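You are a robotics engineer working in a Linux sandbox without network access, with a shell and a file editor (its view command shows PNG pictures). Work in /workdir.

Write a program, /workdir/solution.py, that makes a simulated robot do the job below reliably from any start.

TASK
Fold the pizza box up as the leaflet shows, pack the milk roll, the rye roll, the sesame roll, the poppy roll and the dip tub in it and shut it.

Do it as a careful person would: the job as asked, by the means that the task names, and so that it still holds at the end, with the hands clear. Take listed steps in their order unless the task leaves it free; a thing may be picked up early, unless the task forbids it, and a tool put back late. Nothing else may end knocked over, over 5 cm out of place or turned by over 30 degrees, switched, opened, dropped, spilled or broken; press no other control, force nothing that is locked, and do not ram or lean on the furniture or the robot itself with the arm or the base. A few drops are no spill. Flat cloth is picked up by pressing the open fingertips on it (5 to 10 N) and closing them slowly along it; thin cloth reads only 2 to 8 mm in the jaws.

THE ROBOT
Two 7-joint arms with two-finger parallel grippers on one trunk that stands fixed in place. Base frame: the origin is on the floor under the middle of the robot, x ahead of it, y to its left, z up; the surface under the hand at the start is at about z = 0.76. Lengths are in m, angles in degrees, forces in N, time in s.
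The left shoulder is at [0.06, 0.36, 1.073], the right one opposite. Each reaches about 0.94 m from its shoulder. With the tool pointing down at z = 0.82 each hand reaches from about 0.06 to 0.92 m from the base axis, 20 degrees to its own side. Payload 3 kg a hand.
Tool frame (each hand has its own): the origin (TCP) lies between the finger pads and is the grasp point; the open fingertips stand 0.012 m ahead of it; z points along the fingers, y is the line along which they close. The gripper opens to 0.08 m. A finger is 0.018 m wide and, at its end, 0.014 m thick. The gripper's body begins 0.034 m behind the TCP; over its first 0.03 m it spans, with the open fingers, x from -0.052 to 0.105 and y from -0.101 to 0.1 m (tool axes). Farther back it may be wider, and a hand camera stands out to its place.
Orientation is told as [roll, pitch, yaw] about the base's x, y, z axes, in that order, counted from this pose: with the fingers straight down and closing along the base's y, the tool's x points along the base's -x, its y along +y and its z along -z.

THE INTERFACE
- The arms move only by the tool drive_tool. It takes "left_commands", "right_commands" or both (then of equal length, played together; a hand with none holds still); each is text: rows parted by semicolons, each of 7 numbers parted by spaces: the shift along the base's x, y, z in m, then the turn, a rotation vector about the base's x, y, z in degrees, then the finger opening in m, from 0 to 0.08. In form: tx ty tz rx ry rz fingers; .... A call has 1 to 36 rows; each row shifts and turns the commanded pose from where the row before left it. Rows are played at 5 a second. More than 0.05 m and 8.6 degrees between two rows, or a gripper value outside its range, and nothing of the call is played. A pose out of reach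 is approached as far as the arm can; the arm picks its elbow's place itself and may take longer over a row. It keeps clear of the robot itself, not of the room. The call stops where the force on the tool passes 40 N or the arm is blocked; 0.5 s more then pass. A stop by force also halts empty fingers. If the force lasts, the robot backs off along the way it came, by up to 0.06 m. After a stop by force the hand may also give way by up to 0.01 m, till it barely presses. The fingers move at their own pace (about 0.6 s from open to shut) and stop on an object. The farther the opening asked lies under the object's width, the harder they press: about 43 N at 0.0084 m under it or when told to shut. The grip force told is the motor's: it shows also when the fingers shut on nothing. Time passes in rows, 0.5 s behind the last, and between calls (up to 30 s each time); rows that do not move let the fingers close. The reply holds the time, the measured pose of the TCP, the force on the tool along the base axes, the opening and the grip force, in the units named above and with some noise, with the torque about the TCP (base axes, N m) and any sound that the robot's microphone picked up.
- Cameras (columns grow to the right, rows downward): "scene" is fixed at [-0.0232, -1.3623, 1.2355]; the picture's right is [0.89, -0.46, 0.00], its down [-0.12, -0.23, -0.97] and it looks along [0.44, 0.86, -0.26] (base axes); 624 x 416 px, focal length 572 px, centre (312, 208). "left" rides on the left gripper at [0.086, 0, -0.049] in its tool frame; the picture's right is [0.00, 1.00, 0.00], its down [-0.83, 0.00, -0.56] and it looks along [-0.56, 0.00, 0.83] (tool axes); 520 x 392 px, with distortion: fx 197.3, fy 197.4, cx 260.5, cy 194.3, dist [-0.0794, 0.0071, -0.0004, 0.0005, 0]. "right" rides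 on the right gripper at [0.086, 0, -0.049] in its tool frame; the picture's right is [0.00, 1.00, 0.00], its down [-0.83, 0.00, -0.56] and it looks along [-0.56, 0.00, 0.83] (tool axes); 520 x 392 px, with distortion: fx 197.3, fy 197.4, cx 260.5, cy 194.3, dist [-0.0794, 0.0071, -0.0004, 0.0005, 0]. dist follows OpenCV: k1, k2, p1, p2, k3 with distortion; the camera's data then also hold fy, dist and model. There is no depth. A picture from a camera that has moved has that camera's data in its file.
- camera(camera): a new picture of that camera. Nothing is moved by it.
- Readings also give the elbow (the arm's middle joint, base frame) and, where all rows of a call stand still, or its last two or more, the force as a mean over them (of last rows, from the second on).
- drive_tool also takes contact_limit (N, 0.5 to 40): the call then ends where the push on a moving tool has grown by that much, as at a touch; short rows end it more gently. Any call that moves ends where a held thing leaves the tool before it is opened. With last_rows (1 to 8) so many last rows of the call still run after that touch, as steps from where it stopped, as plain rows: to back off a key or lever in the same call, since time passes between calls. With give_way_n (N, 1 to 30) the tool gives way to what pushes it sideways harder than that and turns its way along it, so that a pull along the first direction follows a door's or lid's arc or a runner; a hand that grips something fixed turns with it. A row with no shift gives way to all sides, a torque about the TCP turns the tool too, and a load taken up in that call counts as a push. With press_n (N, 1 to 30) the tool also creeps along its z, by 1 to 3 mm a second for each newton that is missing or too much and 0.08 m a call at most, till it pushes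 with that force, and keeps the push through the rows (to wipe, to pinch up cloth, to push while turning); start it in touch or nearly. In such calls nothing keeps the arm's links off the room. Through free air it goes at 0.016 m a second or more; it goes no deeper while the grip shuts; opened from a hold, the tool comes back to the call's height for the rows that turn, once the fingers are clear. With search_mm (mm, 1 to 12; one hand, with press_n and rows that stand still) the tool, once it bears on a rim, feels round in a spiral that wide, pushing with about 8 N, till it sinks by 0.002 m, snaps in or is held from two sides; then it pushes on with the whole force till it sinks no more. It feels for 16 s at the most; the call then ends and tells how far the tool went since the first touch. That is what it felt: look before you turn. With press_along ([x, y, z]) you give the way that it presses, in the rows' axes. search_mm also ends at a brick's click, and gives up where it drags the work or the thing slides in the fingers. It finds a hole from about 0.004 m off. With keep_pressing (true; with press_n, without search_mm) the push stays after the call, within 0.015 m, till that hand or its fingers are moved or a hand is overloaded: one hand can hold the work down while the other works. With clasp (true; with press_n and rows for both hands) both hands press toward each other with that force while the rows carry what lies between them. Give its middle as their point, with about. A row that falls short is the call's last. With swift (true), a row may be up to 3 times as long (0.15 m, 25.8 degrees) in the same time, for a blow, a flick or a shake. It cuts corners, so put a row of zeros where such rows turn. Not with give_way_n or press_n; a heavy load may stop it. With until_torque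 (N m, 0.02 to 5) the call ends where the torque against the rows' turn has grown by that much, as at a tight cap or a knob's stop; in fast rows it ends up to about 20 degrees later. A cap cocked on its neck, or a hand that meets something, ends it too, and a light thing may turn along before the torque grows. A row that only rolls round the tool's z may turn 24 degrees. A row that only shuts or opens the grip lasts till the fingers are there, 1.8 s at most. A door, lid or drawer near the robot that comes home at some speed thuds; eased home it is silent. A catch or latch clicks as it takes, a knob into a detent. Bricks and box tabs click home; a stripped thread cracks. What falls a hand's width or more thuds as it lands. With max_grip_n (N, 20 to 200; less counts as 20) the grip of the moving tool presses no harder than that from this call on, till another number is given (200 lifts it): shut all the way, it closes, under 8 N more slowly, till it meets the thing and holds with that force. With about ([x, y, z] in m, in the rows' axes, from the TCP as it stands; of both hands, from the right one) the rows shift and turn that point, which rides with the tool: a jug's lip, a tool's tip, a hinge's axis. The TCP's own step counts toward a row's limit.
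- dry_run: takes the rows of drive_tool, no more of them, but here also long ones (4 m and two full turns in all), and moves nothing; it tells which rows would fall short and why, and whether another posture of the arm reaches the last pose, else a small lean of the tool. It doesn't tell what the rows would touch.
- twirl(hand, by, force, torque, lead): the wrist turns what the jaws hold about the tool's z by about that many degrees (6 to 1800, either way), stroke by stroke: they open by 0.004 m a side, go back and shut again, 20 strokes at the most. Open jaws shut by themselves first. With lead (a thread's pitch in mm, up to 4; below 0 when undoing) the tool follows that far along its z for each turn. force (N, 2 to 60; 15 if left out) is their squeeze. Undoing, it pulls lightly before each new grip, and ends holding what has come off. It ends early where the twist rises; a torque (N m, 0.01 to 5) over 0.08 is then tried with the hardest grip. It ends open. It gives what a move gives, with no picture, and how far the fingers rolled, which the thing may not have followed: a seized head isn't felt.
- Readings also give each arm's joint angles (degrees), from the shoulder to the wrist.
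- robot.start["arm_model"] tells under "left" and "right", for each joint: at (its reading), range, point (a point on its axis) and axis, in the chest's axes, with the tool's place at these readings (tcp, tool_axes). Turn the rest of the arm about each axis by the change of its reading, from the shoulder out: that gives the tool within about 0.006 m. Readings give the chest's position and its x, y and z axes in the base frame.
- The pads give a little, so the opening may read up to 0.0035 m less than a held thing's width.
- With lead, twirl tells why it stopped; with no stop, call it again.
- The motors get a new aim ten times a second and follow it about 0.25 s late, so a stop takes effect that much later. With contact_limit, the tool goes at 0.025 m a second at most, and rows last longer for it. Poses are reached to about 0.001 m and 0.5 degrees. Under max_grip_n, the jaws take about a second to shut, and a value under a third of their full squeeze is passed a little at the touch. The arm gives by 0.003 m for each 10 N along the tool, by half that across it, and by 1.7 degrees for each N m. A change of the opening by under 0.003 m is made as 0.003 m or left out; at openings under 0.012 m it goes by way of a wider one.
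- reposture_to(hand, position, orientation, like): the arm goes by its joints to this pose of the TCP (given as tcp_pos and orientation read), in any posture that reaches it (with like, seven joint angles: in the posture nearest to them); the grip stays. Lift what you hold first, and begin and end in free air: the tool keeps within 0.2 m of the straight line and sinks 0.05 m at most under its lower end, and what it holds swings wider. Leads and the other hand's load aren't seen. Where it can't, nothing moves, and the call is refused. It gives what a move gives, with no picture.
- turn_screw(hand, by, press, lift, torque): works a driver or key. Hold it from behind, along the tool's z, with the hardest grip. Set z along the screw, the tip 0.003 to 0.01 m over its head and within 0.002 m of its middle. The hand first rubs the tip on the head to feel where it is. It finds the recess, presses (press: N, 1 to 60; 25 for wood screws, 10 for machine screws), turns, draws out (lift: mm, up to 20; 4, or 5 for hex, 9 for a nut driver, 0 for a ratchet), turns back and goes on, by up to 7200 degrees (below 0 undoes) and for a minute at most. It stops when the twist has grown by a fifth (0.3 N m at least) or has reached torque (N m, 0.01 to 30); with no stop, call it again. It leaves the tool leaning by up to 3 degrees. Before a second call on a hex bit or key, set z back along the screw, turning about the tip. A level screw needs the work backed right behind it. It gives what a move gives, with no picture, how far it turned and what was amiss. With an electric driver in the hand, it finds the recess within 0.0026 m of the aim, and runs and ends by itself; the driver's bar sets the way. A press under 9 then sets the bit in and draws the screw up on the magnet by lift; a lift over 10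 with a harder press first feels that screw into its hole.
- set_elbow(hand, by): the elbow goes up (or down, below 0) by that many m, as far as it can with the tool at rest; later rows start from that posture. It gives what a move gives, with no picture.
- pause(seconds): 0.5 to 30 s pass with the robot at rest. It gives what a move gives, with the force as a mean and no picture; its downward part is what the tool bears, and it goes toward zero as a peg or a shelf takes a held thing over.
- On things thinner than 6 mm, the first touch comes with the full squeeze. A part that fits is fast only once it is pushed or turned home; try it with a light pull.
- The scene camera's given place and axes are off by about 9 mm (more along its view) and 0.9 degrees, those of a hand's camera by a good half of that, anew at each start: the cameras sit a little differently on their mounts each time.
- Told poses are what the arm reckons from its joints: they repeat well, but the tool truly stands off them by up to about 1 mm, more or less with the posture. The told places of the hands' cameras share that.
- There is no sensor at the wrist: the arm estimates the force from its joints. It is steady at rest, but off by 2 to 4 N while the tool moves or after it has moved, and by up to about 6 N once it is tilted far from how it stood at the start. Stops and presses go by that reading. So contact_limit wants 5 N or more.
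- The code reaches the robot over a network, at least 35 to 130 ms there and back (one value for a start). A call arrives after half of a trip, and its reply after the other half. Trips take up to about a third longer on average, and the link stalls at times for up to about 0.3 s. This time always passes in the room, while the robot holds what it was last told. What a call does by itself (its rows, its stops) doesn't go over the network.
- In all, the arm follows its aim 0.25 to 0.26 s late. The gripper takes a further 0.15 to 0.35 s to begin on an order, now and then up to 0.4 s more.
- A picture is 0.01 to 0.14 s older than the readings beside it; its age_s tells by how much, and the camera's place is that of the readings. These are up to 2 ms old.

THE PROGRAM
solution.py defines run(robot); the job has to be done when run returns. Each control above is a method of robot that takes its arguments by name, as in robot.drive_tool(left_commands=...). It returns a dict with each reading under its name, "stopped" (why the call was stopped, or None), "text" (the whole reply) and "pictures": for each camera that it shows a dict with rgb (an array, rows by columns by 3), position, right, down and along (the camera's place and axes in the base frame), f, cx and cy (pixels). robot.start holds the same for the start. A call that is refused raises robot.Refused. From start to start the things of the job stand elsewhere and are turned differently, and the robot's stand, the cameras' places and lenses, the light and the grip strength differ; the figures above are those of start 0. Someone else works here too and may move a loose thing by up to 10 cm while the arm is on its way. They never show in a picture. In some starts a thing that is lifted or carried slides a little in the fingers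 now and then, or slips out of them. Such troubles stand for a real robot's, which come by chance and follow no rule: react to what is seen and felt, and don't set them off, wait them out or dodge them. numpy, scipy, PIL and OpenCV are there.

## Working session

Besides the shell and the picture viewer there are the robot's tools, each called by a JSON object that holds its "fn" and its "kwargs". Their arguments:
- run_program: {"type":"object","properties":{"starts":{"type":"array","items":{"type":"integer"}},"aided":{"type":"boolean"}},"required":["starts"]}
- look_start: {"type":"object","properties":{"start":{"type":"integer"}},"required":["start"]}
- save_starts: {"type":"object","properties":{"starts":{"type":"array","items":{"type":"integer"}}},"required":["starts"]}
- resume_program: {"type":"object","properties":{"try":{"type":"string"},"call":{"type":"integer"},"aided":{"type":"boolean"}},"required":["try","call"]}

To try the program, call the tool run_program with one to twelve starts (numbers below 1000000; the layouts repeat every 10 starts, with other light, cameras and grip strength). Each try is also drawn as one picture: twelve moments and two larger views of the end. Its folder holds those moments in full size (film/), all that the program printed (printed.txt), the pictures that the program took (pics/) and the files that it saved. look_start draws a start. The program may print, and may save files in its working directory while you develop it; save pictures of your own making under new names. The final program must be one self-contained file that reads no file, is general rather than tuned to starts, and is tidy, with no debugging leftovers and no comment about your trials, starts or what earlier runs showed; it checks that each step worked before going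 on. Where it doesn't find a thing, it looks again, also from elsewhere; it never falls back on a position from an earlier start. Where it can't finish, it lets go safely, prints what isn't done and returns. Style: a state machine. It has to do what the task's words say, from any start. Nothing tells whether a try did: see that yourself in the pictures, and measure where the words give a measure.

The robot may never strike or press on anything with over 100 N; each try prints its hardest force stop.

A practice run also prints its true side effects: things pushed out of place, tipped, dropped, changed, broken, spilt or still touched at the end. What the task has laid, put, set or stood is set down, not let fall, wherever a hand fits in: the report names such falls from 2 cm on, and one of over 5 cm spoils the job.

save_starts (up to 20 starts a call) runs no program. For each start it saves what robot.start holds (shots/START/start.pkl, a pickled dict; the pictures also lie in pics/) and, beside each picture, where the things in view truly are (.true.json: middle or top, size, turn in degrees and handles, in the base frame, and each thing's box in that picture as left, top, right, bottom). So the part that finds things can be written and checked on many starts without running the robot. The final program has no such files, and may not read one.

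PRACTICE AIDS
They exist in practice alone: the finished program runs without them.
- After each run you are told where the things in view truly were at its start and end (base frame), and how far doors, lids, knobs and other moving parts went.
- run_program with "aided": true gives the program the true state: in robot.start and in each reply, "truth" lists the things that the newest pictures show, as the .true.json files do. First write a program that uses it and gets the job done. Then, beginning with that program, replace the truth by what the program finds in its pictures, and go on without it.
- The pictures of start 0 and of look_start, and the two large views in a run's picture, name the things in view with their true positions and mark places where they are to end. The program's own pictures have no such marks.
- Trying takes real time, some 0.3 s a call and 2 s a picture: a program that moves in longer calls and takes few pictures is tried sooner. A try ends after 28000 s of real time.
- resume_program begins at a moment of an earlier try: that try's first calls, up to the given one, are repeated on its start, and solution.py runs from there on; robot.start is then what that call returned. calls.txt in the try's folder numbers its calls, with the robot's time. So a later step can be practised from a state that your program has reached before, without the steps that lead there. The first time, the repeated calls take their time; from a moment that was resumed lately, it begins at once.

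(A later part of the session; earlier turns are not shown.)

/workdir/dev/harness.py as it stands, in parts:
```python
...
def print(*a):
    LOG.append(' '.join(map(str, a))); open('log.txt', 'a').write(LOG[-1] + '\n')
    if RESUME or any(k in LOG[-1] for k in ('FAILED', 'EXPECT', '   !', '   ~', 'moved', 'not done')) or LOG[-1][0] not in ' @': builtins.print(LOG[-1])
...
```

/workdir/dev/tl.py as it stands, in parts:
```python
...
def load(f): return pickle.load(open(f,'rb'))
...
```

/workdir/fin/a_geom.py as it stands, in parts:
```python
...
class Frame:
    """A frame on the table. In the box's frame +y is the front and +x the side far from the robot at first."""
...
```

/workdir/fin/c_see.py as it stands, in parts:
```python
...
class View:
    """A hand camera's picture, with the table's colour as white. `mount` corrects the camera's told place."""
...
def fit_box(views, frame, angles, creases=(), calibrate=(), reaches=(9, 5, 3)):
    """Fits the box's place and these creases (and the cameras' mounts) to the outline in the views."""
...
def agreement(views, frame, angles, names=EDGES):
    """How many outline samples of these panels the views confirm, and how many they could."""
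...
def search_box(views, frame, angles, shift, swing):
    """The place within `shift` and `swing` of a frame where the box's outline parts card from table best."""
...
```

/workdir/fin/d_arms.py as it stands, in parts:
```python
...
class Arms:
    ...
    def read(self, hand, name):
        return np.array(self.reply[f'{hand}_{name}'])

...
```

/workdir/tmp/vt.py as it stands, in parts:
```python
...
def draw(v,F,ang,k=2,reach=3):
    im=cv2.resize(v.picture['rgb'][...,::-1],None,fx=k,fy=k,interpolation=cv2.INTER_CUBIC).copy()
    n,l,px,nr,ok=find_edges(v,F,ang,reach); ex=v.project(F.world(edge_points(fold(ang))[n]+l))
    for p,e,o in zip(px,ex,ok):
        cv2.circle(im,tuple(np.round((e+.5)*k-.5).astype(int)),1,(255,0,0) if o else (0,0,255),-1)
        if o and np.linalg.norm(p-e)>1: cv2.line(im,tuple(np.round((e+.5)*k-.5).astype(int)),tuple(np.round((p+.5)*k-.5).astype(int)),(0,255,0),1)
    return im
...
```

```bash
cd /workdir; cat fin/e_job.py
```

```text
# ---------------------------------------------------------------- the job

SIDE_OF = {LEFT: NEAR, RIGHT: FAR}

# The flat blank: its centre of gravity and radius of gyration, and how far its middle stays from the table's edge.
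GRAVITY_Y, GYRATION, ON_TABLE = -0.075, 0.17, 0.047
# Where along a wing it is worked on, and two finger openings.
WING_AT, ASTRIDE, JAWS = 0.14, 0.05, 0.068
# The openings tried on a good: the steps are fine, for the jaws may overshoot and dent a roll that is already squeezed.
GRIPS = np.arange(0.0505, 0.042, -0.0016)
# The squeeze (N) from which the fingers count as holding a good.
FELT = 0.65
# The angle at which the creased back wall rests, and that of the lid while its flap is pushed in.
LID_REST, AJAR = 23.5, 68
# The goods' places in the box (x, y, the hand's yaw): a pinwheel that leaves room for the fingers, the wings and the flap.
SPOTS = dict(zip(GOODS, ((-0.054, -0.031, 0), (0.028, -0.057, 90), (0.054, 0.027, 0), (-0.029, 0.052, 90), (0, -0.002, -20))))

# Arm postures (joint angles).
ELBOWS_OUT = {LEFT: (-19, 33, 66, 121, -40, 51, -20), RIGHT: (-107, 45, 98, 149, -57, 56, -55)}
UNDER_RIM = (50, 10, -10, 145, -85, 35, -90)
LEANING_OUT = (-35, 55, 45, 95, -45, 85, 35)
AT_FLAT_WING = (22, 5, 20, 145, 120, 47, -65)
AT_WING = {LEFT: (20, -10, 20, 145, 60, 47, -40), RIGHT: (-20, 15, -20, 148, 60, 98, -32)}

# After trouble a state is tried again, or else the state named here; each at most so often.
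AFTER_TROUBLE = {'start_far_side': 'place_blank', 'lock_tabs': 'inner_wall', 'flap': 'turn_back', 'wings': 'turn_back',
                 'square_wings': 'turn_back', 'grasp': 'find_good', 'tuck_flap': 'raise_lid', 'press_lid': 'raise_lid'}
MOST_TRIES = {'place_blank': 12, 'lock_tabs': 6, 'turn_back': 8, 'find_good': 8, 'grasp': 12, 'stow': 6, 'tuck_flap': 6}


class Job:
    """The state machine: each state does one step, checks it and returns the next state."""

    def __init__(self, robot):
        self.robot, self.arms = robot, Arms(robot)
        self.mounts = {hand: np.zeros(6) for hand in HANDS}
        self.box, self.bends, self.creases = None, {}, []
        self.edge, self.goods_y = 0.0, None
        self.goods, self.good, self.in_hand, self.packed = {}, None, False, []
        self.locked = self.folded = False

    def work(self, state):
        tries, troubled = Counter(), False
        while state:
            name = state.__name__
            tries[name, self.good] += 1
            if tries[name, self.good] > MOST_TRIES.get(name, 4):
                return self.give_up()
            try:
                if troubled:
                    self.recover()
                state, troubled = state(), False
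            except (Failed, self.robot.Refused) as trouble:
                print(f'{name}: {trouble}')
                state, troubled = getattr(self, AFTER_TROUBLE.get(name, name)), True

    def recover(self):
        """Frees both hands and looks how things stand."""
        self.arms.withdraw(keep=[LEFT] if self.in_hand else [])
        if self.edge:
            self.look(*([RIGHT] if self.in_hand or not self.mounts[LEFT].any() else HANDS))

    def give_up(self):
        try:
            if self.in_hand:
                self.set_down(self.goods[self.good])
            self.arms.withdraw()
        except (Failed, self.robot.Refused) as trouble:
            print(f'letting go: {trouble}')
        undone = [] if self.folded else ['folding the box']
        undone += [f'packing the {name}' for name in GOODS if name not in self.packed]
        print('Not done:', ', '.join(undone + ['shutting the box']))

    # ------------------------------------------------------------ looking

    def view(self, hand):
        picture = self.robot.camera(camera=hand)['pictures'][hand]
        return View(hand, picture, robot_spheres(self.arms.reply), self.mounts[hand], self.edge)

    def view_from(self, hand, pose):
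        self.arms.go(hand, pose, pose)
        return self.view(hand)

    def calibrate(self, hand, views):
        """Fits a camera's mount to the flat blank."""
        self.box = fit_box(views, self.box, self.bends, calibrate=[hand])[0]
        if not agrees(views, self.box, self.bends, 0.65):
            self.mounts[hand][:] = 0
            raise Failed('the views of the blank do not agree')

    def locate(self, views):
        """Measures the box's place and the creases in work; searches farther if it is not where it was left."""
        box, bends = measure_box(views, self.box, self.bends, self.creases)
        if not agrees(views, box, bends, 0.7):
            box, bends = measure_box(views, search_box(views, self.box, self.bends, 0.12, 24), self.bends, self.creases)
            if not agrees(views, box, bends, 0.6):
                raise Failed('the box does not look as it should')
        self.box, self.bends = box, bends

    def look(self, *hands):
        """These hands rise on both sides of the box and look at it."""
        focus, height = (-0.1, 0.2) if self.locked else (-0.01, 0.15)
        arms, (x, y, _) = self.arms, self.box.world((0, focus, 0))
        posts = {hand: BASE.pose((x, y - 0.15 * side, height), 90 * side, width=0.08) for hand, side in SIDE_OF.items()}
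        for hand in hands:
            arms.release(hand)
        with suppress(OutOfReach):
            arms.move([{hand: arms.above(hand, height - 0.02) for hand in hands}, {hand: posts[hand] for hand in hands}])
        for hand in hands:
            with suppress(self.robot.Refused):
                arms.repose(hand, posts[hand], ELBOWS_OUT[hand])
        views = [self.view(hand) for hand in hands]
        self.locate(views)
        return views

    def bend(self, name):
        return self.bends.get(name, 0.0)

    def expect(self, name, least, most=180):
        if not least <= self.bend(name) <= most:
            raise Failed(f'{name} stands at {self.bend(name):.0f} degrees')

    # ------------------------------------------------------------ the flat blank

    def survey(self):
        """Finds the blank and the table's edge, and calibrates the right camera on the blank."""
        arms = self.arms
        arms.go(LEFT, BASE.pose((0.46, 0.2, 0.34), 0, width=0.08))
        for y in (-0.22, -0.42, 0.0):
            views = [self.view_from(RIGHT, BASE.pose((0.5, y, 0.3), 0, width=0.08))]
            self.box = fit_box(views, search_box(views, Frame(0.6, y, 0), {}, 0.3, 90), {})[0]
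            if agreement(views, self.box, {})[0] > 100:
                break
        else:
            raise Failed('the blank is not seen')
        for yaw, x, y in ((0, 0, -0.22), (0, 0, 0.04), (90, -0.03, -0.15), (180, -0.03, -0.22), (180, -0.03, 0.04)):
            views.append(self.view_from(RIGHT, self.box.pose((x, y, 0.18), yaw - self.box.angle, width=0.08)))
            if yaw == 90:
                arms.repose(RIGHT, arms.aim[RIGHT], ELBOWS_OUT[RIGHT])
        self.calibrate(RIGHT, views)
        self.edge = find_table_edge(views, self.box)
        return self.survey_goods

    def survey_goods(self):
        """Finds out how near the goods lie, for the box has to stay clear of them."""
        for y, height in ((0.33, 0.25), (0.25, 0.2), (0.42, 0.2)):
            self.sight(BASE.pose((self.edge + 0.16, self.box.y + y, height), 0, width=0.08), 0.3)
            if len(self.goods) == len(GOODS):
                break
        if len(self.goods) < len(GOODS) - 1:
            raise Failed('the rolls and the tub are not seen')
        self.goods_y = min(good.y for good in self.goods.values())
        self.arms.go(LEFT, BASE.pose((0.46, 0.2, 0.34), 0, width=0.08))
        return self.place_blank

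    def place_blank(self):
        """Pushes the blank by its far edge, first square and then part way over the table's edge."""
        arms, box = self.arms, self.box
        way = box.x - self.edge - ON_TABLE
        if self.bend(('side', FAR)) >= 15:
            return self.near_side
        if way < 0.004 and abs(box.angle) < 2.5:
            return self.start_far_side
        if abs(box.angle) > 2 + 30 * way:
            (x, y), yaw, width = ((0.143, 0.115) if box.angle < 0 else (0.133, -0.265)), 160, 0.0
            pivot = (0, GRAVITY_Y - GYRATION ** 2 / (y - GRAVITY_Y), 0)
            places = [box.turned(angle, pivot) for angle in np.linspace(0, -box.angle, 8)]
        else:
            (x, y), yaw, width = (HALF_X + WALL, GRAVITY_Y), 180, 0.08
            places = [box, Frame(box.x - way, box.y - way * sin(box.angle / 2), 0)]

        def at(place, gap=0.0, height=0.001):
            return place.pose((x + gap, y, height), yaw, lean_x=-22, width=width, on=(-0.009, 0.0 if width else 0.014, 0))

        arms.over(RIGHT, at(box, 0.012, 0.012))
        arms.go(RIGHT, at(box, 0.012), step=0.003)
        arms.go(RIGHT, *[at(place) for place in places], at(places[-1], 0.008, 0.005), step=0.006)
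        self.box = places[-1]
        arms.go(RIGHT, at(self.box, 0.008, 0.05))
        self.locate([self.view_from(RIGHT, self.box.pose((0.05, GRAVITY_Y, 0.18), 180, width=0.08))])
        return self.place_blank

    def start_far_side(self):
        """Pins the far side and tilts the rest of the blank up, so that the far side stands off the table."""
        arms, name = self.arms, ('side', FAR)
        if not self.mounts[LEFT].any():
            views = self.look(RIGHT)
            views += [self.view_from(LEFT, self.box.pose((x, y, 0.18), yaw, width=0.08))
                      for yaw, x, y in ((0, 0.02, 0.1), (-90, 0, 0.1), (-180, 0.03, 0.1))]
            self.calibrate(LEFT, views)
        box, self.creases = self.box, [name, 'back wall']

        def under(angle, gap=0.0):
            along, down = vec(-cos(angle), 0, sin(angle)), vec(-sin(angle), 0, -cos(angle))
            rim = vec(HALF_X - gap, 0.075, CARD / 2) + (2 * HALF_X + WALL) * along + CARD / 2 * down
            lean = np.interp(angle, (0, 30), (35, 25))
            return box.pose(rim, -180 - lean / 4, lean_x=-lean, lean_y=15, on=(0.009, 0, -0.017))

        arms.over(LEFT, box.pose((-0.18, 0.08, 0.04), -180))
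        arms.go(LEFT, under(0, 0.025))
        arms.hold(RIGHT, box.pose((HALF_X + 0.028, -0.035, CARD), 180, lean_x=8))
        arms.go(LEFT, under(0, 0.004), step=0.01)
        arms.go(LEFT, *[under(angle) for angle in (*np.linspace(0, 62, 16), *np.linspace(62, 30, 6))])
        arms.release(RIGHT)
        arms.go(RIGHT, arms.aim[RIGHT].moved(box.way(0.02, 0, 0.05)))
        arms.go(LEFT, *[under(angle) for angle in np.linspace(30, 0, 12)], under(0, 0.025),
                box.pose((-0.18, 0.08, 0.04), -180))
        self.box, self.bends[name] = Frame(*box.world((0.024, 0, 0))[:2], box.angle - 2.5), 24
        self.look(*HANDS)
        self.expect(name, 15)
        return self.near_side

    # ------------------------------------------------------------ sides and ears

    def fold_side(self, side):
        """Pushes a side far over, so that it springs back to upright."""
        arms, box, name = self.arms, self.box, ('side', side)
        hand, start = LEFT if side == NEAR else RIGHT, min(self.bend(name), 80)

        def at(angle):
            panel = fold({name: angle})[name]
            lean = np.interp(angle, (90, 140), (-35, -25)) if side == NEAR else 20
            if side == FAR and angle < 90:
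                tips = np.maximum(panel.at(WALL, 0.06) - vec(0, 0, 0.013), (-1, -1, 0.005))
                return against(box, panel, tips, 180, lean, way=(1, 0, 0))
            return against(box, panel, panel.at(np.interp(angle, (90, 140), (0.04, 0.047)), 0.06), side * 180, lean)

        arms.over(hand, box.pose((side * 0.18, -side * 0.07, 0.06), side * 180))
        arms.go(hand, at(start).moved(box.way(side * 0.02, 0, 0.005)))
        arms.go(hand, at(start).moved(box.way(side * 0.01, 0, 0)), step=0.01)
        arms.go(hand, *[at(angle) for angle in np.linspace(start, 146, 26)])
        arms.press(hand, 29, box.way(-side * sin(20), 0, -cos(20)), limit=0.03)
        arms.go(hand, *[at(angle) for angle in np.linspace(146, 68, 10)])
        self.bends.update({name: 88, ('ear', side, FRONT): -28, ('ear', side, BACK): -28})

    def near_side(self):
        self.creases = SIDES + ['back wall']
        self.arms.hold(RIGHT, self.box.pose((0.005, -0.1, CARD), 180))
        self.fold_side(NEAR)
        self.arms.over(LEFT, self.box.pose((-0.1, 0.17, 0.13), -180))
        self.look(*HANDS)
        self.expect(('side', NEAR), 80)
        return self.far_side

    def far_side(self):
        self.arms.hold(LEFT, self.box.pose((-0.005, 0.1, CARD), 0))
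        self.fold_side(FAR)
        self.creases, self.bends['back wall'] = SIDES, 0.0
        self.look(RIGHT)
        self.expect(('side', FAR), 80)
        return self.back_ears

    def shift_blank(self, x):
        """Slides the blank by its far side to this x, and as near to the left arm as the goods allow."""
        arms, goal = self.arms, Frame(x, min(-0.15, self.goods_y - 0.27), 0)
        if np.linalg.norm(goal.origin - self.box.origin) < 0.005 and abs(self.box.angle) < 1.5:
            return
        self.stand_aside(LEFT)
        grips = [place.pose((HALF_X, -0.03, 0.022), 90) for place in (self.box, goal)]
        arms.over(RIGHT, grips[0].opened(0.03))
        arms.wait(RIGHT, 0.0)
        arms.go(RIGHT, grips[0].raised(0.0005), grips[1].raised(0.0005), grips[1], step=0.015, swing=2)
        arms.wait(RIGHT, 0.03)
        self.box = goal
        self.look(*HANDS)

    def fold_ear(self, side, end):
        """Squeezes an ear onto its side like pliers, so that it springs back to square."""
        arms, box, hand = self.arms, self.box, LEFT if end == FRONT else RIGHT
        corner = vec(side * (HALF_X + 0.035 * cos(self.bends['side', side])), end * 0.093, 0.022)

        def at(angle, gap=0.0):
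            reach, half = np.interp(angle, (0, 120), (0.038, 0.045)), angle / 2
            depth = reach * sin(half) - CARD / 2 * cos(half) - 0.009 - gap
            return box.pose(corner - depth * vec(side * cos(half), end * sin(half), 0), -end * (90 + side * (90 - half)),
                            width=min(0.08, 2 * reach * cos(half) + CARD * sin(half)))

        start = np.clip(self.bends['ear', side, end] - 4, -30, 70)
        arms.over(hand, at(start, 0.012).opened(0.08))
        arms.go(hand, *[at(angle) for angle in np.linspace(start, 160, 26)], *[at(160)] * 3)
        arms.wait(hand, 0.08)
        arms.go(hand, *[at(angle, 0.004).opened(0.08) for angle in np.linspace(160, 75, 8)])
        self.bends['ear', side, end] = 87

    def fold_ears(self, end):
        names = [name for name in EARS if name[2] == end]
        self.creases = SIDES + names
        for name in names:
            if self.bends[name] < 73:
                self.fold_ear(*name[1:])
        self.look(LEFT if end == FRONT else RIGHT)
        for name in names:
            self.expect(name, 73)
        self.creases = SIDES

    def back_ears(self):
        """The lid is pressed flat first, or an ear would catch on its edge."""
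        self.shift_blank(max(self.box.x, 0.53))
        if self.bend(('side', NEAR)) < 78:
            return self.near_side
        self.arms.hold(LEFT, self.box.pose((-0.005, 0.1, CARD), 0))
        self.arms.hold(RIGHT, self.box.pose((0, -0.18, CARD), 90))
        self.fold_ears(BACK)
        return self.front_ears

    def front_ears(self):
        self.shift_blank(self.edge + ON_TABLE)
        self.arms.hold(RIGHT, self.box.pose((0, -0.16, CARD), 90))
        self.fold_ears(FRONT)
        return self.square_sides

    def square_sides(self):
        """Nudges both sides upright, so that the ears lie where the inner wall will close over them."""
        arms, box = self.arms, self.box
        if RIGHT not in arms.holds:
            arms.hold(RIGHT, box.pose((0, -0.16, CARD), 90))
        for side in (NEAR, FAR):
            outside, inside, clear = (box.pose((side * (HALF_X + CARD / 2 + 0.009 + gap), 0.06, 0.04), -180)
                                      for gap in (0.016, -0.003, 0.006))
            arms.over(LEFT, outside)
            arms.go(LEFT, inside, clear, step=0.004)
            self.bends['side', side] = 90
        self.look(*HANDS)
        for name in SIDES:
            self.expect(name, 84, 96)
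        return self.front_wall

    # ------------------------------------------------------------ the front wall

    def front_wall(self):
        """Lifts the front wall by the overhanging edge of the inner wall."""
        self.creases = ['front wall']
        if self.bend('front wall') >= 20:
            return self.inner_wall
        self.shift_blank(self.edge + ON_TABLE)
        arms, box = self.arms, self.box

        def at(angle, gap=0.0):
            panel = fold({'front wall': angle, 'wall top': 0.06 * angle, 'inner wall': 0.05 * angle})['inner wall']
            return against(box, panel, panel.at(0.02, -0.075), -180, lean_x=-38, gap=gap)

        outside = at(0, 0.005).moved(box.way(-0.025, 0, 0))
        arms.repose(LEFT, outside.raised(0.16), UNDER_RIM)
        arms.go(LEFT, outside)
        arms.hold(RIGHT, box.pose((0, -0.122, CARD), 180))
        arms.go(LEFT, at(0, 0.003), step=0.01)
        arms.go(LEFT, *[at(angle) for angle in (*np.linspace(0, 90, 20), *np.linspace(90, 28, 10))])
        arms.go(LEFT, at(28).moved(box.way(-0.04, 0, 0)))
        arms.go(LEFT, arms.above(LEFT, 0.19))
        self.bends['front wall'] = 36
        arms.repose(LEFT, box.pose((0, 0.2, 0.18), -90), ELBOWS_OUT[LEFT])
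        arms.wait(LEFT, 0.08)
        self.locate([self.view(LEFT)])
        self.expect('front wall', 20)
        return self.inner_wall

    def inner_wall(self):
        """Raises the front wall, rolls its top over the ears and pinches the inner wall down."""
        arms, box, width, start = self.arms, self.box, 0.04, self.bends['front wall']
        self.creases = ['front wall', 'wall top', 'inner wall']
        if RIGHT not in arms.holds:
            arms.hold(RIGHT, box.pose((0, -0.122, CARD), 180))

        def inner(wall, curl):
            return fold({'front wall': wall, 'wall top': 0.52 * curl, 'inner wall': 0.48 * curl})['inner wall']

        def behind(wall, curl, gap=0.0):
            panel, lean = inner(wall, curl), np.interp(wall + curl, (60, 120), (22, 0))
            corner = panel.at(0.0525) - vec(0, 0, np.interp(wall, (30, 90), (0.02, 0.009)))
            tips = corner - BASE.pose(corner, -180, lean_y=lean).axes[:, 1] * (width / 2 + 0.014)
            return against(box, panel, tips, -180, lean_y=lean, gap=gap, width=width, fingers=(1,), way=(0, 1, 0))

        def upon(wall, curl, u, back):
            return box.pose(inner(wall, curl).at(u, 0, -CARD / 2), -180, width=width, on=(0, width / 2 + back, 0))

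        def jaws(opening, height, y=None):
            return box.pose((0, y or 0.099 - opening / 2, height), -180, width=opening)

        arms.over(LEFT, behind(start, 0, 0.015), 0.16)
        arms.go(LEFT, *[behind(wall, 0.12 * (wall - start)) for wall in np.linspace(start, 90, 14)])
        arms.go(LEFT, behind(90, 14), behind(90, 22), *[upon(90, curl, 0.044, 0.014) for curl in np.linspace(30, 60, 6)],
                *[upon(wall, curl, 0.044, 0.014) for wall, curl in np.linspace((90, 60), (88, 90), 6)],
                *[upon(88, curl, 0.03, 0) for curl in np.linspace(90, 112, 5)])
        arms.go(LEFT, arms.aim[LEFT].raised(-0.022), *[jaws(0.033, 0.0285)] * 2, jaws(0.033, 0.016), step=0.003)
        arms.go(LEFT, *[jaws(0.026, 0.016)] * 2, *[jaws(0.02, 0.016)] * 2,
                *[jaws(0, 0.016, y) for y in (0.09, 0.092, 0.093, 0.093)])
        return self.lock_tabs

    def lock_tabs(self):
        """Rocks the pinched wall and presses its top with the palm, till the tabs click into their slots."""
        arms, box = self.arms, self.box

        def rocked(lean, width=0.0):
            return box.pose((0, 0.093, 0.036), -180, lean_y=lean, width=width, on=(0, 0, -0.02))

        arms.clicks = 0
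        arms.wait(LEFT, 0.0)
        arms.go(LEFT, rocked(10), rocked(10), swing=3)
        for lean in (5, 2, 0, -3, -6):
            if not arms.clicks:
                arms.go(LEFT, rocked(lean), swing=0.7)
        arms.go(LEFT, *[rocked(0, 0.016)] * 3)
        arms.go(LEFT, rocked(0, 0.016).raised(-0.005), step=0.003)
        arms.press(LEFT, 20, limit=0.01)
        arms.go(LEFT, rocked(0, 0.016))
        if not arms.clicks:
            return self.lock_tabs
        self.bends.update({'front wall': 90, 'wall top': 88, 'inner wall': 92})
        self.creases = []
        if not agrees(self.look(*HANDS), self.box, self.bends, 0.3, ['front wall', 'wall top']):
            self.creases = ['front wall', 'wall top', 'inner wall']
            raise Failed('the front wall has sprung open')
        self.locked = True
        return self.back_wall
```

```bash
cd /workdir; cat fin/f_lid.py fin/g_pack.py fin/h_shut.py; cat tmp/vt.py; cat cat.py
```

```text
    # ------------------------------------------------------------ the lid's creases

    def stand_aside(self, hand):
        side = SIDE_OF[hand]
        self.arms.over(hand, BASE.pose((0.5, self.box.y - 0.38 * side, 0.26), 90 * side, width=0.08), 0.2)

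    def grip_side(self, hand):
        """Pinches a side: the left hand the near one, the right hand the far one, leaning clear of the lid."""
        arms = self.arms
        if hand in arms.grips:
            return
        if hand == RIGHT:
            grip = self.box.pose((HALF_X, 0.045, 0.031), 90, lean_y=25, width=0.03)
        else:
            grip = self.box.pose((-HALF_X, 0.045, 0.022), -90, width=0.03)
        self.stand_aside(LEFT if hand == RIGHT else RIGHT)
        arms.repose(hand, grip.raised(0.13), LEANING_OUT if hand == RIGHT else None)
        arms.go(hand, grip)
        arms.pinch(hand)

    def carry(self, hand, goal):
        """Slides the box by the pinched side. It turns while it is farthest from the robot."""
        arms, box, grip = self.arms, self.box, self.arms.aim[hand]

        def at(share):
            way = box.toward(goal, min(1, 1.5 * share) if goal.x > box.x else max(0, 1.5 * share - 0.5))
            return grip.carried(box, Frame(way.x, way.y, box.toward(goal, share).angle))

        rows = 3 + int(max(abs(goal.angle - box.angle) / 4, np.linalg.norm(goal.origin - box.origin) / 0.012))
        arms.go(hand, *[at(share).raised(0.0005) for share in np.linspace(0, 1, rows)], at(1))
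        self.box = goal

    def lid_place(self, x, angle=-90):
        return Frame(x, min(-0.15, self.goods_y - 0.19), angle)

    def wing_grip(self, side, back, angle, width=0.0, out=0.0):
        panels = fold({'back wall': back, ('wing', side): angle})
        wing = panels['wing', side]
        return pinch(self.box, wing.at(0.033, side * WING_AT), wing.u, panels['lid'].u, width, out)

    def back_wall(self):
        """Turns the lid toward the robot, out over the table's edge, and lifts it by a wing till the back wall stands."""
        arms = self.arms
        self.grip_side(RIGHT)
        self.carry(RIGHT, self.lid_place(min(self.edge + 0.24, 0.65)))
        self.look(LEFT)
        self.creases, start = ['back wall'], self.bend('back wall')

        def at(back, *grip):
            return self.wing_grip(NEAR, back, *grip)

        arms.repose(LEFT, at(start, 25, 0.045, 0.04).raised(0.17), AT_FLAT_WING)
        arms.go(LEFT, at(start, 25, 0.045, 0.04).raised(-0.008))
        arms.go(LEFT, at(start, 25, 0.045).raised(-0.008), step=0.01)
        arms.pinch(LEFT, at(start, 25))
        arms.go(LEFT, *[at(back, 18) for back in np.linspace(start, 92, 20)])
        arms.check_grip(LEFT)
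        arms.go(LEFT, *[at(back, 8) for back in np.linspace(92, LID_REST, 10)])
        arms.let_go(LEFT, 0.04, 0.07)
        self.bends['back wall'] = LID_REST
        return self.flap

    def flap(self):
        """Creases the lid's flap, but only so far that its spring will hold the lid shut."""
        arms, back, start = self.arms, self.bend('back wall'), self.bend('flap')
        box = self.lid_place(0.67, -105)

        def at(angle, width=0.0, out=0.0):
            flap = fold({'back wall': back, 'flap': angle})['flap']
            return pinch(box, flap.at(0.036, 0.064), cos(65) * flap.u + sin(65) * flap.v,
                         sin(65) * flap.u - cos(65) * flap.v, width, out)

        if RIGHT not in arms.grips:
            self.grip_side(RIGHT)
            arms.repose(LEFT, at(start, 0.07, 0.11).raised(0.1), AT_FLAT_WING)
        arms.go(LEFT, at(start, 0.07, 0.11))
        self.carry(RIGHT, box)
        arms.go(LEFT, at(start, 0.07), step=0.02)
        arms.pinch(LEFT)
        arms.go(LEFT, *[at(angle) for angle in np.linspace(start, 100, 15)])
        arms.check_grip(LEFT)
        arms.go(LEFT, *[at(angle) for angle in np.linspace(100, 50, 8)])
        arms.let_go(LEFT, 0.03, 0.11)
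        self.bends['flap'] = 50
        return self.wings

    def lid_between_hands(self):
        """Lays the box so that both hands can get at the wings."""
        arms = self.arms
        self.grip_side(RIGHT)
        self.carry(RIGHT, self.lid_place(max(0.6, self.edge + 0.115)))
        arms.let_go(RIGHT, 0.03, 0.1)
        arms.go(RIGHT, arms.aim[RIGHT].moved(vec(0, -0.15, 0.08)))

    def wings(self):
        """Pinches both wings and turns them up, one after the other, so that the hands pass each other."""
        arms, back, low = self.arms, self.bend('back wall'), 44
        start = min(low, np.mean([self.bend(name) for name in WINGS]))
        far_off = [RIGHT] if RIGHT in arms.grips else HANDS
        self.lid_between_hands()

        def at(hand, angle, *grip):
            return self.wing_grip(SIDE_OF[hand], back, angle, *grip)

        def both(angle, *grip):
            return {hand: at(hand, angle, *grip) for hand in HANDS}

        for hand in far_off:
            arms.repose(hand, at(hand, start, 0.07, 0.07).raised(0.08), AT_WING[hand])
        arms.move([both(start, 0.07, 0.06)])
        arms.move([both(start, 0.07)], step=0.02)
        for hand in HANDS:
            arms.pinch(hand)
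        for hand in HANDS:
            arms.go(hand, *[at(hand, angle) for angle in np.linspace(start, 102, 16)])
            arms.check_grip(hand)
            arms.go(hand, *[at(hand, angle) for angle in np.linspace(102, low, 9)])
        arms.move([both(low, 0.03)] * 3 + [both(low, 0.03, 0.05)])
        arms.grips.clear()
        self.bends.update(dict.fromkeys(WINGS, low))
        return self.square_wings

    def square_wings(self):
        """Squeezes both wings flat onto the lid like pliers, so that they spring back to square."""
        arms, panels, wide = self.arms, fold({'back wall': self.bend('back wall')}), 0.036
        start = min(self.bend(name) for name in WINGS)
        if abs(self.box.angle + 90) > 8:
            self.lid_between_hands()

        def both(slope, out, up, width=wide, on=0.014):
            """The point `on` behind the upper fingertip lies `out` from and `up` over each wing's hinge."""
            poses = {}
            for hand, side in SIDE_OF.items():
                wing = panels['wing', side]
                back, across = cos(slope) * wing.u + sin(slope) * wing.n, cos(slope) * wing.n - sin(slope) * wing.u
                tips = wing.at(out, side * WING_AT, up) - across * (width / 2 + on)
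                poses[hand] = pinch(self.box, tips, back, panels['lid'].u, width, TIP)
            return poses

        def edge(angle, gap=0.0):
            return both(70, 0.045 * cos(angle) + CARD / 2 + gap, 0.045 * sin(angle) - np.interp(angle, (50, 90), (0.016, 0.012)))

        def face(angle, slope):
            return both(slope, 0.034 * cos(angle) + CARD / 2, 0.034 * sin(angle))

        def jaws(out, width, middle=0.01):
            return both(0, out, middle + width / 2, width, 0.0)

        clear = both(70, 0.08, 0.12, on=0.0)
        arms.move([clear])
        for hand in HANDS:
            arms.repose(hand, clear[hand], AT_WING[hand])
        arms.move([both(70, 0.06, 0.06), edge(start, 0.012)] + [edge(angle) for angle in np.linspace(start, 90, 7)]
                  + [face(96, 70)] + [face(102, slope) for slope in np.linspace(70, 0, 11)])
        arms.move([jaws(-0.011, wide, 0.006), jaws(-0.016, wide)] + [jaws(-0.016, 0.024)] * 3
                  + [jaws(out, 0.024) for out in (-0.022, -0.028, -0.034, -0.04)] + [jaws(-0.04, 0.0)] * 4)
        squeezed = [arms.read(hand, 'gripper_width') for hand in HANDS]
        arms.move([jaws(-0.04, 0.07)] * 3 + [jaws(-0.04, 0.07, 0.026)] * 2
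                  + [jaws(0.025, 0.07, 0.026), both(30, 0.06, 0.06, on=0.0), clear], step=0.02)
        if not all(0.004 < width < 0.012 for width in squeezed):
            raise Failed('a wing has slipped past the fingers')
        self.bends.update(dict.fromkeys(WINGS, 93))
        return self.turn_back

    def turn_back(self):
        """Turns the box's front to the goods, with the lid over the table again, and checks the lid's creases."""
        arms = self.arms
        if self.box.angle < -98:
            self.lid_between_hands()
        self.look(*HANDS)
        self.grip_side(LEFT)
        self.carry(LEFT, Frame(max(self.edge + 0.115, 0.5), min(-0.12, self.goods_y - 0.19), 0))
        arms.let_go(LEFT, 0.03, 0.08)
        self.creases = ['back wall', 'flap'] + WINGS
        self.look(*HANDS)
        wings = min(self.bend(name) for name in WINGS)
        for state, angle, least in ((self.back_wall, self.bend('back wall'), 12), (self.flap, self.bend('flap'), 25),
                                    (self.wings, wings, 35), (self.square_wings, wings, 84)):
            if angle < least:
                return state
        self.folded = True
        return self.find_good

    # ------------------------------------------------------------ packing

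    def spot(self, name):
        x, y, yaw = SPOTS[name]
        return Good(*self.box.world((x, y, 0))[:2], self.box.angle + yaw, CARD)

    def sight(self, pose, reach):
        """Looks from a pose, notes the goods within a reach of it, and tells whether the next good is among them."""
        view = self.view_from(LEFT, pose)
        low, high = (np.clip(pose.p[:2] + way * reach, (self.edge, -1), (self.edge + 0.36, 1)) for way in (-1, 1))
        found = Sorter(view).goods(low, high, self.box if self.folded else None, self.goods)
        self.goods.update({name: good for name, good in found.items() if name not in self.packed})
        return self.good in found

    def sight_box(self):
        return self.sight(self.box.pose((0, -0.025, 0.125), -90, width=0.08), 0.13)

    def lies_well(self):
        """Whether the good lies at its spot, clear of where the wings and the flap come down."""
        x, y, _ = self.box.local(self.goods[self.good].origin)
        return np.hypot(*(vec(x, y) - SPOTS[self.good][:2])) < 0.011 and abs(x) < 0.063 and y < 0.06

    def find_good(self):
        """Chooses the next good. If its place is not known, looks for it in the box and over the table."""
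        self.good = next((name for name in GOODS if name not in self.packed), None)
        if self.good is None:
            return self.raise_lid
        self.arms.go(LEFT, self.arms.above(LEFT, 0.12))
        posts = [BASE.pose((self.edge + x, self.goods_y + y, 0.2), 0, width=JAWS)
                 for x, y in ((0.14, 0.05), (0.25, 0.0), (0.2, 0.2), (0.1, -0.05), (0.27, -0.15))]
        if self.good in self.goods or self.sight_box() or any(self.sight(post, 0.22) for post in posts):
            return self.grasp
        raise Failed(f'the {self.good} is not seen')

    def grasp_yaw(self):
        """The yaw that meets two flat sides of the good and leaves the hand most room."""
        good = self.goods[self.good]
        others = [other.origin for name, other in self.goods.items() if name != self.good]
        yaws = np.arange(-180, 46, 15) if self.good == TUB else good.angle % 90 + np.arange(-270, 1, 90)

        def merit(yaw):
            hand = Frame(good.x, good.y, yaw)
            fingers = hand.world([(x, y, 0) for x in (-0.009, 0.009) for y in (-0.052, -0.034, 0.034, 0.052)])
            body = hand.world([(0.055, 0, 0), (-0.11, 0, 0)] + [(x, y, 0) for x in (-0.025, 0.025) for y in (-0.1, 0.1)])
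            room = [0.012, self.edge + 0.335 - body[:, 0].max()]
            room += [np.linalg.norm(fingers - other, axis=1).min() - 0.029 for other in others]
            walls = np.abs(np.abs(self.box.local(fingers)[:, :2] / (HALF_X, HALF_Y)).max(1) - 1) * HALF_X
            return min(*room, walls.min() - 0.008) - 2e-5 * abs(yaw + 45)

        return max((yaw for yaw in yaws if -200 < yaw < 70), key=merit)

    def grasp(self):
        """Comes down over the good in stages, looking again at each, and shuts the fingers till they feel it."""
        arms, yaw = self.arms, 0.0

        def over(height):
            return BASE.pose((*self.goods[self.good].origin[:2], height), yaw, width=JAWS)

        def lost():
            del self.goods[self.good]
            return self.find_good

        if not (self.sight_box() if self.goods[self.good].floor == CARD else self.sight(over(0.12), 0.13)):
            return lost()
        if self.lies_well():
            self.packed.append(self.good)
            return self.find_good
        before, yaw = self.goods[self.good], self.grasp_yaw()
        arms.go(LEFT, over(0.075))
        seen = any(self.sight(over(height), 0.13) for height in (0.075 if before.floor == CARD else 0.05, 0.09, 0.12))
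        if not seen or np.linalg.norm(self.goods[self.good].origin - before.origin) > 0.006:
            arms.go(LEFT, arms.above(LEFT, 0.075))
            return self.grasp
        arms.go(LEFT, over(arms.aim[LEFT].p[2] - TABLE_Z - TIP), over(self.goods[self.good].floor + 0.011), step=0.012)
        for width in GRIPS:
            arms.wait(LEFT, width)
            if arms.squeeze(LEFT) > FELT:
                self.in_hand = True
                return self.stow
            arms.wait(LEFT, JAWS)
        raise Failed(f'the fingers do not feel the {self.good}')

    def set_down(self, place):
        """Carries the good just over the walls and sets it down."""
        arms, width = self.arms, self.arms.aim[LEFT].width
        yaw = wrap(2 * place.angle, -120) / 2

        def at(height, opening=width):
            return BASE.pose((place.x, place.y, height), yaw, width=opening)

        arms.go(LEFT, arms.above(LEFT, 0.08), at(0.08), step=0.025)
        arms.go(LEFT, at(place.floor + 0.0115), step=0.012)
        self.in_hand = False
        arms.go(LEFT, *[at(place.floor + 0.0115, 0.058)] * 3, at(0.075, 0.058), step=0.015)

    def stow(self):
        """Lifts the good and, unless it has stayed behind, sets it down at its spot. The next look tells whether it lies there."""
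        arms = self.arms
        arms.go(LEFT, arms.above(LEFT, 0.08), step=0.015)
        if self.sight(arms.aim[LEFT], 0.012) and arms.squeeze(LEFT) < FELT:
            self.in_hand = False
            return self.grasp
        self.set_down(self.spot(self.good))
        self.goods[self.good] = self.spot(self.good)
        return self.grasp

    # ------------------------------------------------------------ shutting

    def at_front(self, y, z, width=0.0, lean=35):
        """The left fingers, slanting down onto a point before the box."""
        return self.box.pose((0, y, z), -90, lean_y=lean, width=width, on=(-0.009, 0, 0))

    def astride(self, angle):
        """The right hand with one finger on the lid and the other behind the back wall."""
        y = -0.0985 + ASTRIDE * cos(40)
        z = WALL + 0.0006 + (CARD / 2 + (y + HALF_Y) * cos(angle)) / sin(angle)
        return self.box.pose((0, y, z), 0, lean_y=-40, width=ASTRIDE, on=(0, ASTRIDE / 2, 0))

    def raise_lid(self):
        """The right hand pushes the back wall upright and the lid over, while the left one keeps the box from sliding."""
        arms = self.arms
        self.creases = ['back wall', 'lid']
        self.look(*HANDS)
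        box, start, sprung = self.box, self.bend('back wall'), self.bend('lid')

        def push(back, angle, u, lean=45, yaw=90):
            lid = fold({'back wall': back, 'lid': angle})['lid']
            tips = lid.at(u) - BASE.pose(lid.origin, yaw, lean_y=-lean).axes[:, 1] * (ASTRIDE / 2 + 0.007)
            return against(box, lid, tips, yaw, lean_y=-lean, width=ASTRIDE)

        if sprung < 25:
            path = [push(back, 0, 0.172) for back in np.linspace(start, 88, 14)] + [push(88, 0, u) for u in np.linspace(0.16, 0.06, 8)]
            legs, end = np.linspace((0, 0.058, 45), (46, 0.058, 40), 12), 50
        else:
            path = [push(back, sprung, 0.012) for back in np.linspace(start, 90, 14)]
            legs, end = np.linspace((sprung, 0.012, 45), (54, 0.056, 30), 12), 63
        path += [push(90.5, *leg) for leg in legs] + [push(90.5, *legs[-1], yaw) for yaw in np.linspace(90, 0, 13)]
        behind = path[0].moved(box.way(0, -0.06, -0.01))
        arms.repose(RIGHT, box.pose((0, box.local(behind.p)[1], 0.22), 90))
        arms.move([{LEFT: self.at_front(0.13, 0.14, 0.07), RIGHT: behind.moved(box.way(0, -0.01, 0.06))},
                   {LEFT: self.at_front(0.11, 0.048, 0.07), RIGHT: behind}])
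        arms.move([{LEFT: self.at_front(0.098, 0.048, 0.07), RIGHT: behind.toward(path[0], 0.8)}], step=0.01)
        arms.go(RIGHT, *path, self.astride(end))
        arms.go(LEFT, self.at_front(0.15, 0.06, 0.07))
        self.bends.update({'back wall': 90, 'lid': end})
        return self.tuck_flap

    def tuck_flap(self):
        """The left fingers' side pushes the flap's edge in; the right hand lowers the lid till the edge slips behind the wall."""
        arms = self.arms
        _, y, z = fold({**self.bends, 'lid': AJAR})['flap'].at(0.0455)
        arms.go(LEFT, self.at_front(0.16, 0.14, lean=0))
        arms.go(RIGHT, self.astride(AJAR), step=0.002)
        arms.go(LEFT, self.at_front(y + 0.02, z - 0.01, lean=0))
        arms.go(LEFT, self.at_front(y + 0.0065, z - 0.014, lean=0), self.at_front(0.0835, 0.0595, lean=0), step=0.005)
        arms.go(RIGHT, self.astride(88), step=0.001)
        # A short slide along the edge frees it, should it stick to the fingers.
        arms.go(LEFT, arms.aim[LEFT].moved(self.box.way(0.008, 0, 0)), step=0.002)
        arms.go(LEFT, self.at_front(0.096, 0.062, lean=0), self.at_front(0.096, 0.1, lean=0), step=0.01)
        self.bends.update({'lid': 86, 'flap': 40})
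        view = self.view_from(LEFT, self.box.pose((0, 0.03, 0.14), -90))
        before_wall = self.box.world([(x, 0.116, 0.06) for x in np.linspace(-0.05, 0.05, 11)])
        flap_is_outside = np.median(tints(view.sample(view.rgb, view.project(before_wall)[None]))[..., 0]) > 0.3
        return self.tuck_flap if flap_is_outside else self.press_lid

    def press_lid(self):
        """Presses the lid down flush, takes both hands away and looks whether it stays shut."""
        arms = self.arms

        def on_top(height):
            return self.box.pose((0, 0.06, height), -90, lean_y=10)

        arms.go(LEFT, on_top(0.115))
        arms.go(LEFT, on_top(0.056), on_top(0.056), step=0.005)
        arms.go(LEFT, on_top(0.1), step=0.01)
        arms.go(RIGHT, arms.aim[RIGHT].moved(self.box.way(0, -0.03, 0.04)))
        self.bends.update({'back wall': 88, 'lid': 92, 'flap': 88})
        self.look(*HANDS)
        if self.bend('back wall') + self.bend('lid') < 174:
            self.bends['flap'] = 35
            raise Failed('the lid stands open')
        return None


def run(robot):
    job = Job(robot)
    job.work(job.survey)
import glob, pickle, json, time, sys
exec(''.join(open(f).read() for f in sorted(glob.glob('/workdir/fin/[a-c]*.py'))))
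EDGE={'0':.4,'1':.4,'2':.35,'3':.4,'4':.4,'5':.5,'6':.35,'7':.4,'8':.4,'9':.5}
def start_views(i):
    s=pickle.load(open(f'/workdir/shots/{i}/start.pkl','rb')); sp=robot_spheres(s)
    T={}
    for c in ('scene','left','right'): T.update({t['name']:t for t in json.load(open(f'/workdir/shots/{i}/pics/000_{c}.true.json'))['things']})
    return [View(h,s['pictures'][h],sp,np.zeros(6),0) for h in HANDS],T
def draw(v,F,ang,k=2,reach=3):
    im=cv2.resize(v.picture['rgb'][...,::-1],None,fx=k,fy=k,interpolation=cv2.INTER_CUBIC).copy()
    n,l,px,nr,ok=find_edges(v,F,ang,reach); ex=v.project(F.world(edge_points(fold(ang))[n]+l))
    for p,e,o in zip(px,ex,ok):
        cv2.circle(im,tuple(np.round((e+.5)*k-.5).astype(int)),1,(255,0,0) if o else (0,0,255),-1)
        if o and np.linalg.norm(p-e)>1: cv2.line(im,tuple(np.round((e+.5)*k-.5).astype(int)),tuple(np.round((p+.5)*k-.5).astype(int)),(0,255,0),1)
    return im
def load_look(f):
    d=pickle.load(open(f,'rb')); mounts={}
    d['V']=[View(h,p,s,mounts.setdefault(h,m),EDGE[f.split('/')[-2][-1]]) for h,p,s,m in d['views']]
    fr=lambda q: q and Frame(q['x'],q['y'],q['angle'])
    d['F0'],d['A0'],d['F']=fr(d['before'][0]),d['before'][1],fr(d['true']); return d
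import sys,glob,cv2,numpy as np
# cat.py RUN name[:x0,y0,x1,y1] ... -> tmp/v.png
d=sorted(glob.glob('/workdir/runs/%s*'%sys.argv[1]))[-1]; ims=[]
for a in sys.argv[2:]:
    n,*c=a.split(':'); f=(glob.glob(d+'/pics/'+n+'*.png')+glob.glob(d+'/'+n+'*.png'))[0]; im=cv2.imread(f)
    if c: x0,y0,x1,y1=map(int,c[0].split(',')); im=im[y0:y1,x0:x1]
    ims.append(cv2.resize(im,None,fx=392/im.shape[0],fy=392/im.shape[0],interpolation=cv2.INTER_CUBIC)[:392])
rows=[np.hstack(ims[i:i+3]) for i in range(0,len(ims),3)]; W=max(r.shape[1] for r in rows)
cv2.imwrite('/workdir/tmp/v.png',np.vstack([np.pad(r,((0,0),(0,W-r.shape[1]),(0,0))) for r in rows]))
```

```bash
cd /workdir; python cat.py 082_start21 003_right 006_right 008_right 000_scene; cat runs/082_start21/log.txt | head -30
```

```text
@0 survey
survey: the blank is not seen
@7 survey
survey: the blank is not seen
@14 survey
survey: the blank is not seen
@21 survey
survey: the blank is not seen
Not done: folding the box, packing the milk roll, packing the rye roll, packing the sesame roll, packing the poppy roll, packing the dip tub, shutting the box
```

View /workdir/tmp/v.png

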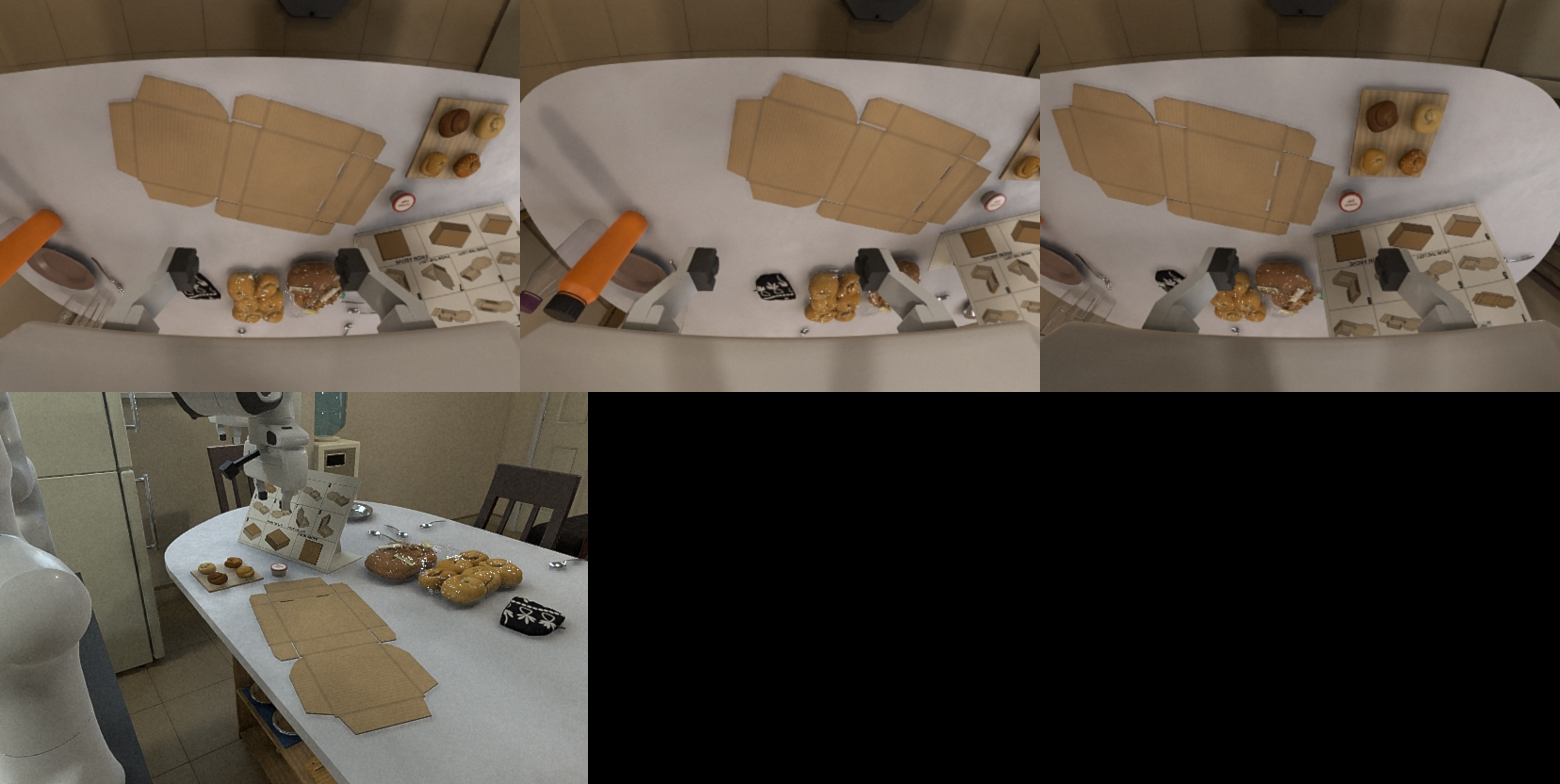

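```bash
cd /workdir; cat runs/082_start21/pics/003_right.json; cat runs/082_start21/calls.txt | head -12; cat > tmp/s21.py <<'E'
exec(open('/workdir/tmp/vt.py').read())
from PIL import Image
def load_pic(run,n,hand='right',edge=0):
    j=json.load(open(f'/workdir/runs/{run}/pics/{n}_{hand}.json')); j['rgb']=np.array(Image.open(f'/workdir/runs/{run}/pics/{n}_{hand}.png').convert('RGB'))
    for k in ('position','right','down','along'): j[k]=np.array(j[k])
    return View(hand,j,np.array([[5,5,5,.01]]),np.zeros(6),edge)
if __name__=='__main__':
    ims=[]
    for n,y in (('003',-.22),('006',-.42),('008',0)):
        v=load_pic('082_start21',n)
        F=search_box([v],Frame(.6,y,0),{},.3,90); G=fit_box([v],F,{})[0]
        print(n,F.x,F.y,F.angle,G.x,G.y,G.angle,agreement([v],G,{}))
        ims.append(draw(v,G,{},k=1))
    cv2.imwrite('tmp/v.png',np.hstack(ims))
E
python tmp/s21.py
```

```text
{"position": [0.4175, -0.2211, 1.1138], "right": [-0.0004, 1.0, 0.0005], "down": [0.8283, 0.0001, 0.5603], "along": [0.5603, 0.0006, -0.8283], "f": 197.3, "cx": 260.5, "cy": 194.3, "fy": 197.4, "dist": [-0.0794, 0.0071, -0.0004, 0.0005, 0], "model": "radial", "age_s": 0.025}1 1.4 s drive_tool
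2 2.7 s drive_tool
3 2.8 s camera
4 5.6 s drive_tool
5 5.6 s camera
6 9.8 s drive_tool
7 9.8 s camera
8 11.6 s drive_tool
9 13.5 s drive_tool
10 13.6 s camera
11 16.4 s drive_tool
12 16.4 s camera
003 0.6240000128746033 -0.13600000739097595 -14.0 0.6342665733064008 -0.13752605734628223 -15.00665080274769 (np.int64(83), np.int64(255))
006 0.6240000128746033 -0.15600000321865082 -14.0 0.6363423800921241 -0.14768076133031424 -15.035000682243595 (np.int64(84), np.int64(254))
008 0.6240000128746033 -0.13199999928474426 -14.0 0.6295923515322631 -0.13784170593796274 -14.846563999310376 (np.int64(83), np.int64(254))
```

View /workdir/tmp/v.png

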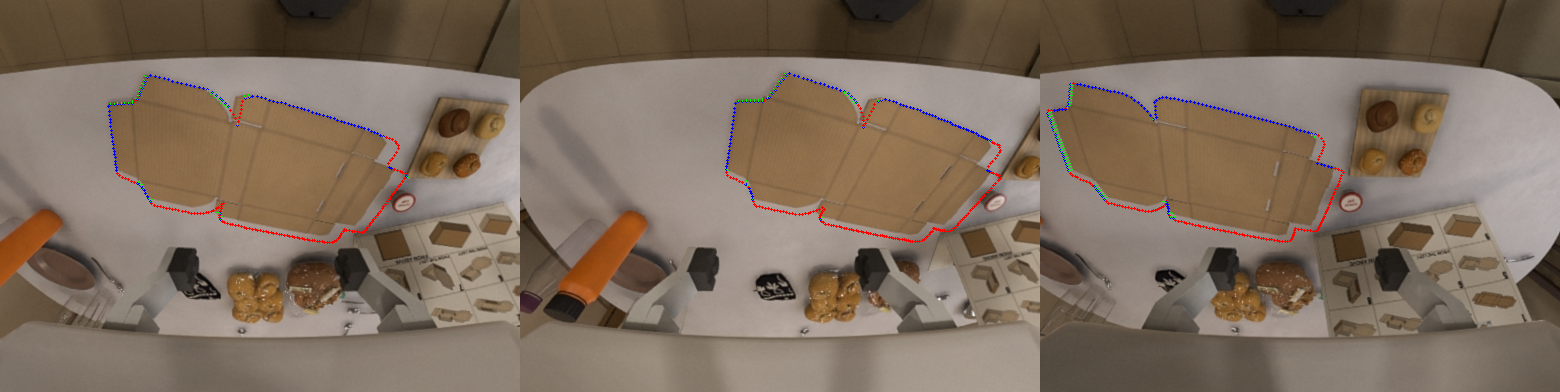

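{"fn": "save_starts", "kwargs": {"starts": [20,21,22,23,24,25,26,27,28,29,1030,1031,1032,1033,1034,1035,1036,1037,1038,1039]}}

```text
shots/20: start.pkl, pics/000_scene.true.json, pics/000_right.true.json, pics/000_left.true.json
shots/21: start.pkl, pics/000_scene.true.json, pics/000_right.true.json, pics/000_left.true.json
shots/22: start.pkl, pics/000_scene.true.json, pics/000_right.true.json, pics/000_left.true.json
shots/23: start.pkl, pics/000_scene.true.json, pics/000_right.true.json, pics/000_left.true.json
shots/24: start.pkl, pics/000_scene.true.json, pics/000_right.true.json, pics/000_left.true.json
shots/25: start.pkl, pics/000_scene.true.json, pics/000_right.true.json, pics/000_left.true.json
shots/26: start.pkl, pics/000_scene.true.json, pics/000_right.true.json, pics/000_left.true.json
shots/27: start.pkl, pics/000_scene.true.json, pics/000_right.true.json, pics/000_left.true.json
shots/28: start.pkl, pics/000_scene.true.json, pics/000_right.true.json, pics/000_left.true.json
shots/29: start.pkl, pics/000_scene.true.json, pics/000_right.true.json, pics/000_left.true.json
shots/1030: start.pkl, pics/000_scene.true.json, pics/000_right.true.json, pics/000_left.true.json
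shots/1031: start.pkl, pics/000_scene.true.json, pics/000_right.true.json, pics/000_left.true.json
shots/1032: start.pkl, pics/000_scene.true.json, pics/000_right.true.json, pics/000_left.true.json
shots/1033: start.pkl, pics/000_scene.true.json, pics/000_right.true.json, pics/000_left.true.json
shots/1034: start.pkl, pics/000_scene.true.json, pics/000_right.true.json, pics/000_left.true.json
shots/1035: start.pkl, pics/000_scene.true.json, pics/000_right.true.json, pics/000_left.true.json
shots/1036: start.pkl, pics/000_scene.true.json, pics/000_right.true.json, pics/000_left.true.json
shots/1037: start.pkl, pics/000_scene.true.json, pics/000_right.true.json, pics/000_left.true.json
shots/1038: start.pkl, pics/000_scene.true.json, pics/000_right.true.json, pics/000_left.true.json
shots/1039: start.pkl, pics/000_scene.true.json, pics/000_right.true.json, pics/000_left.true.json
```

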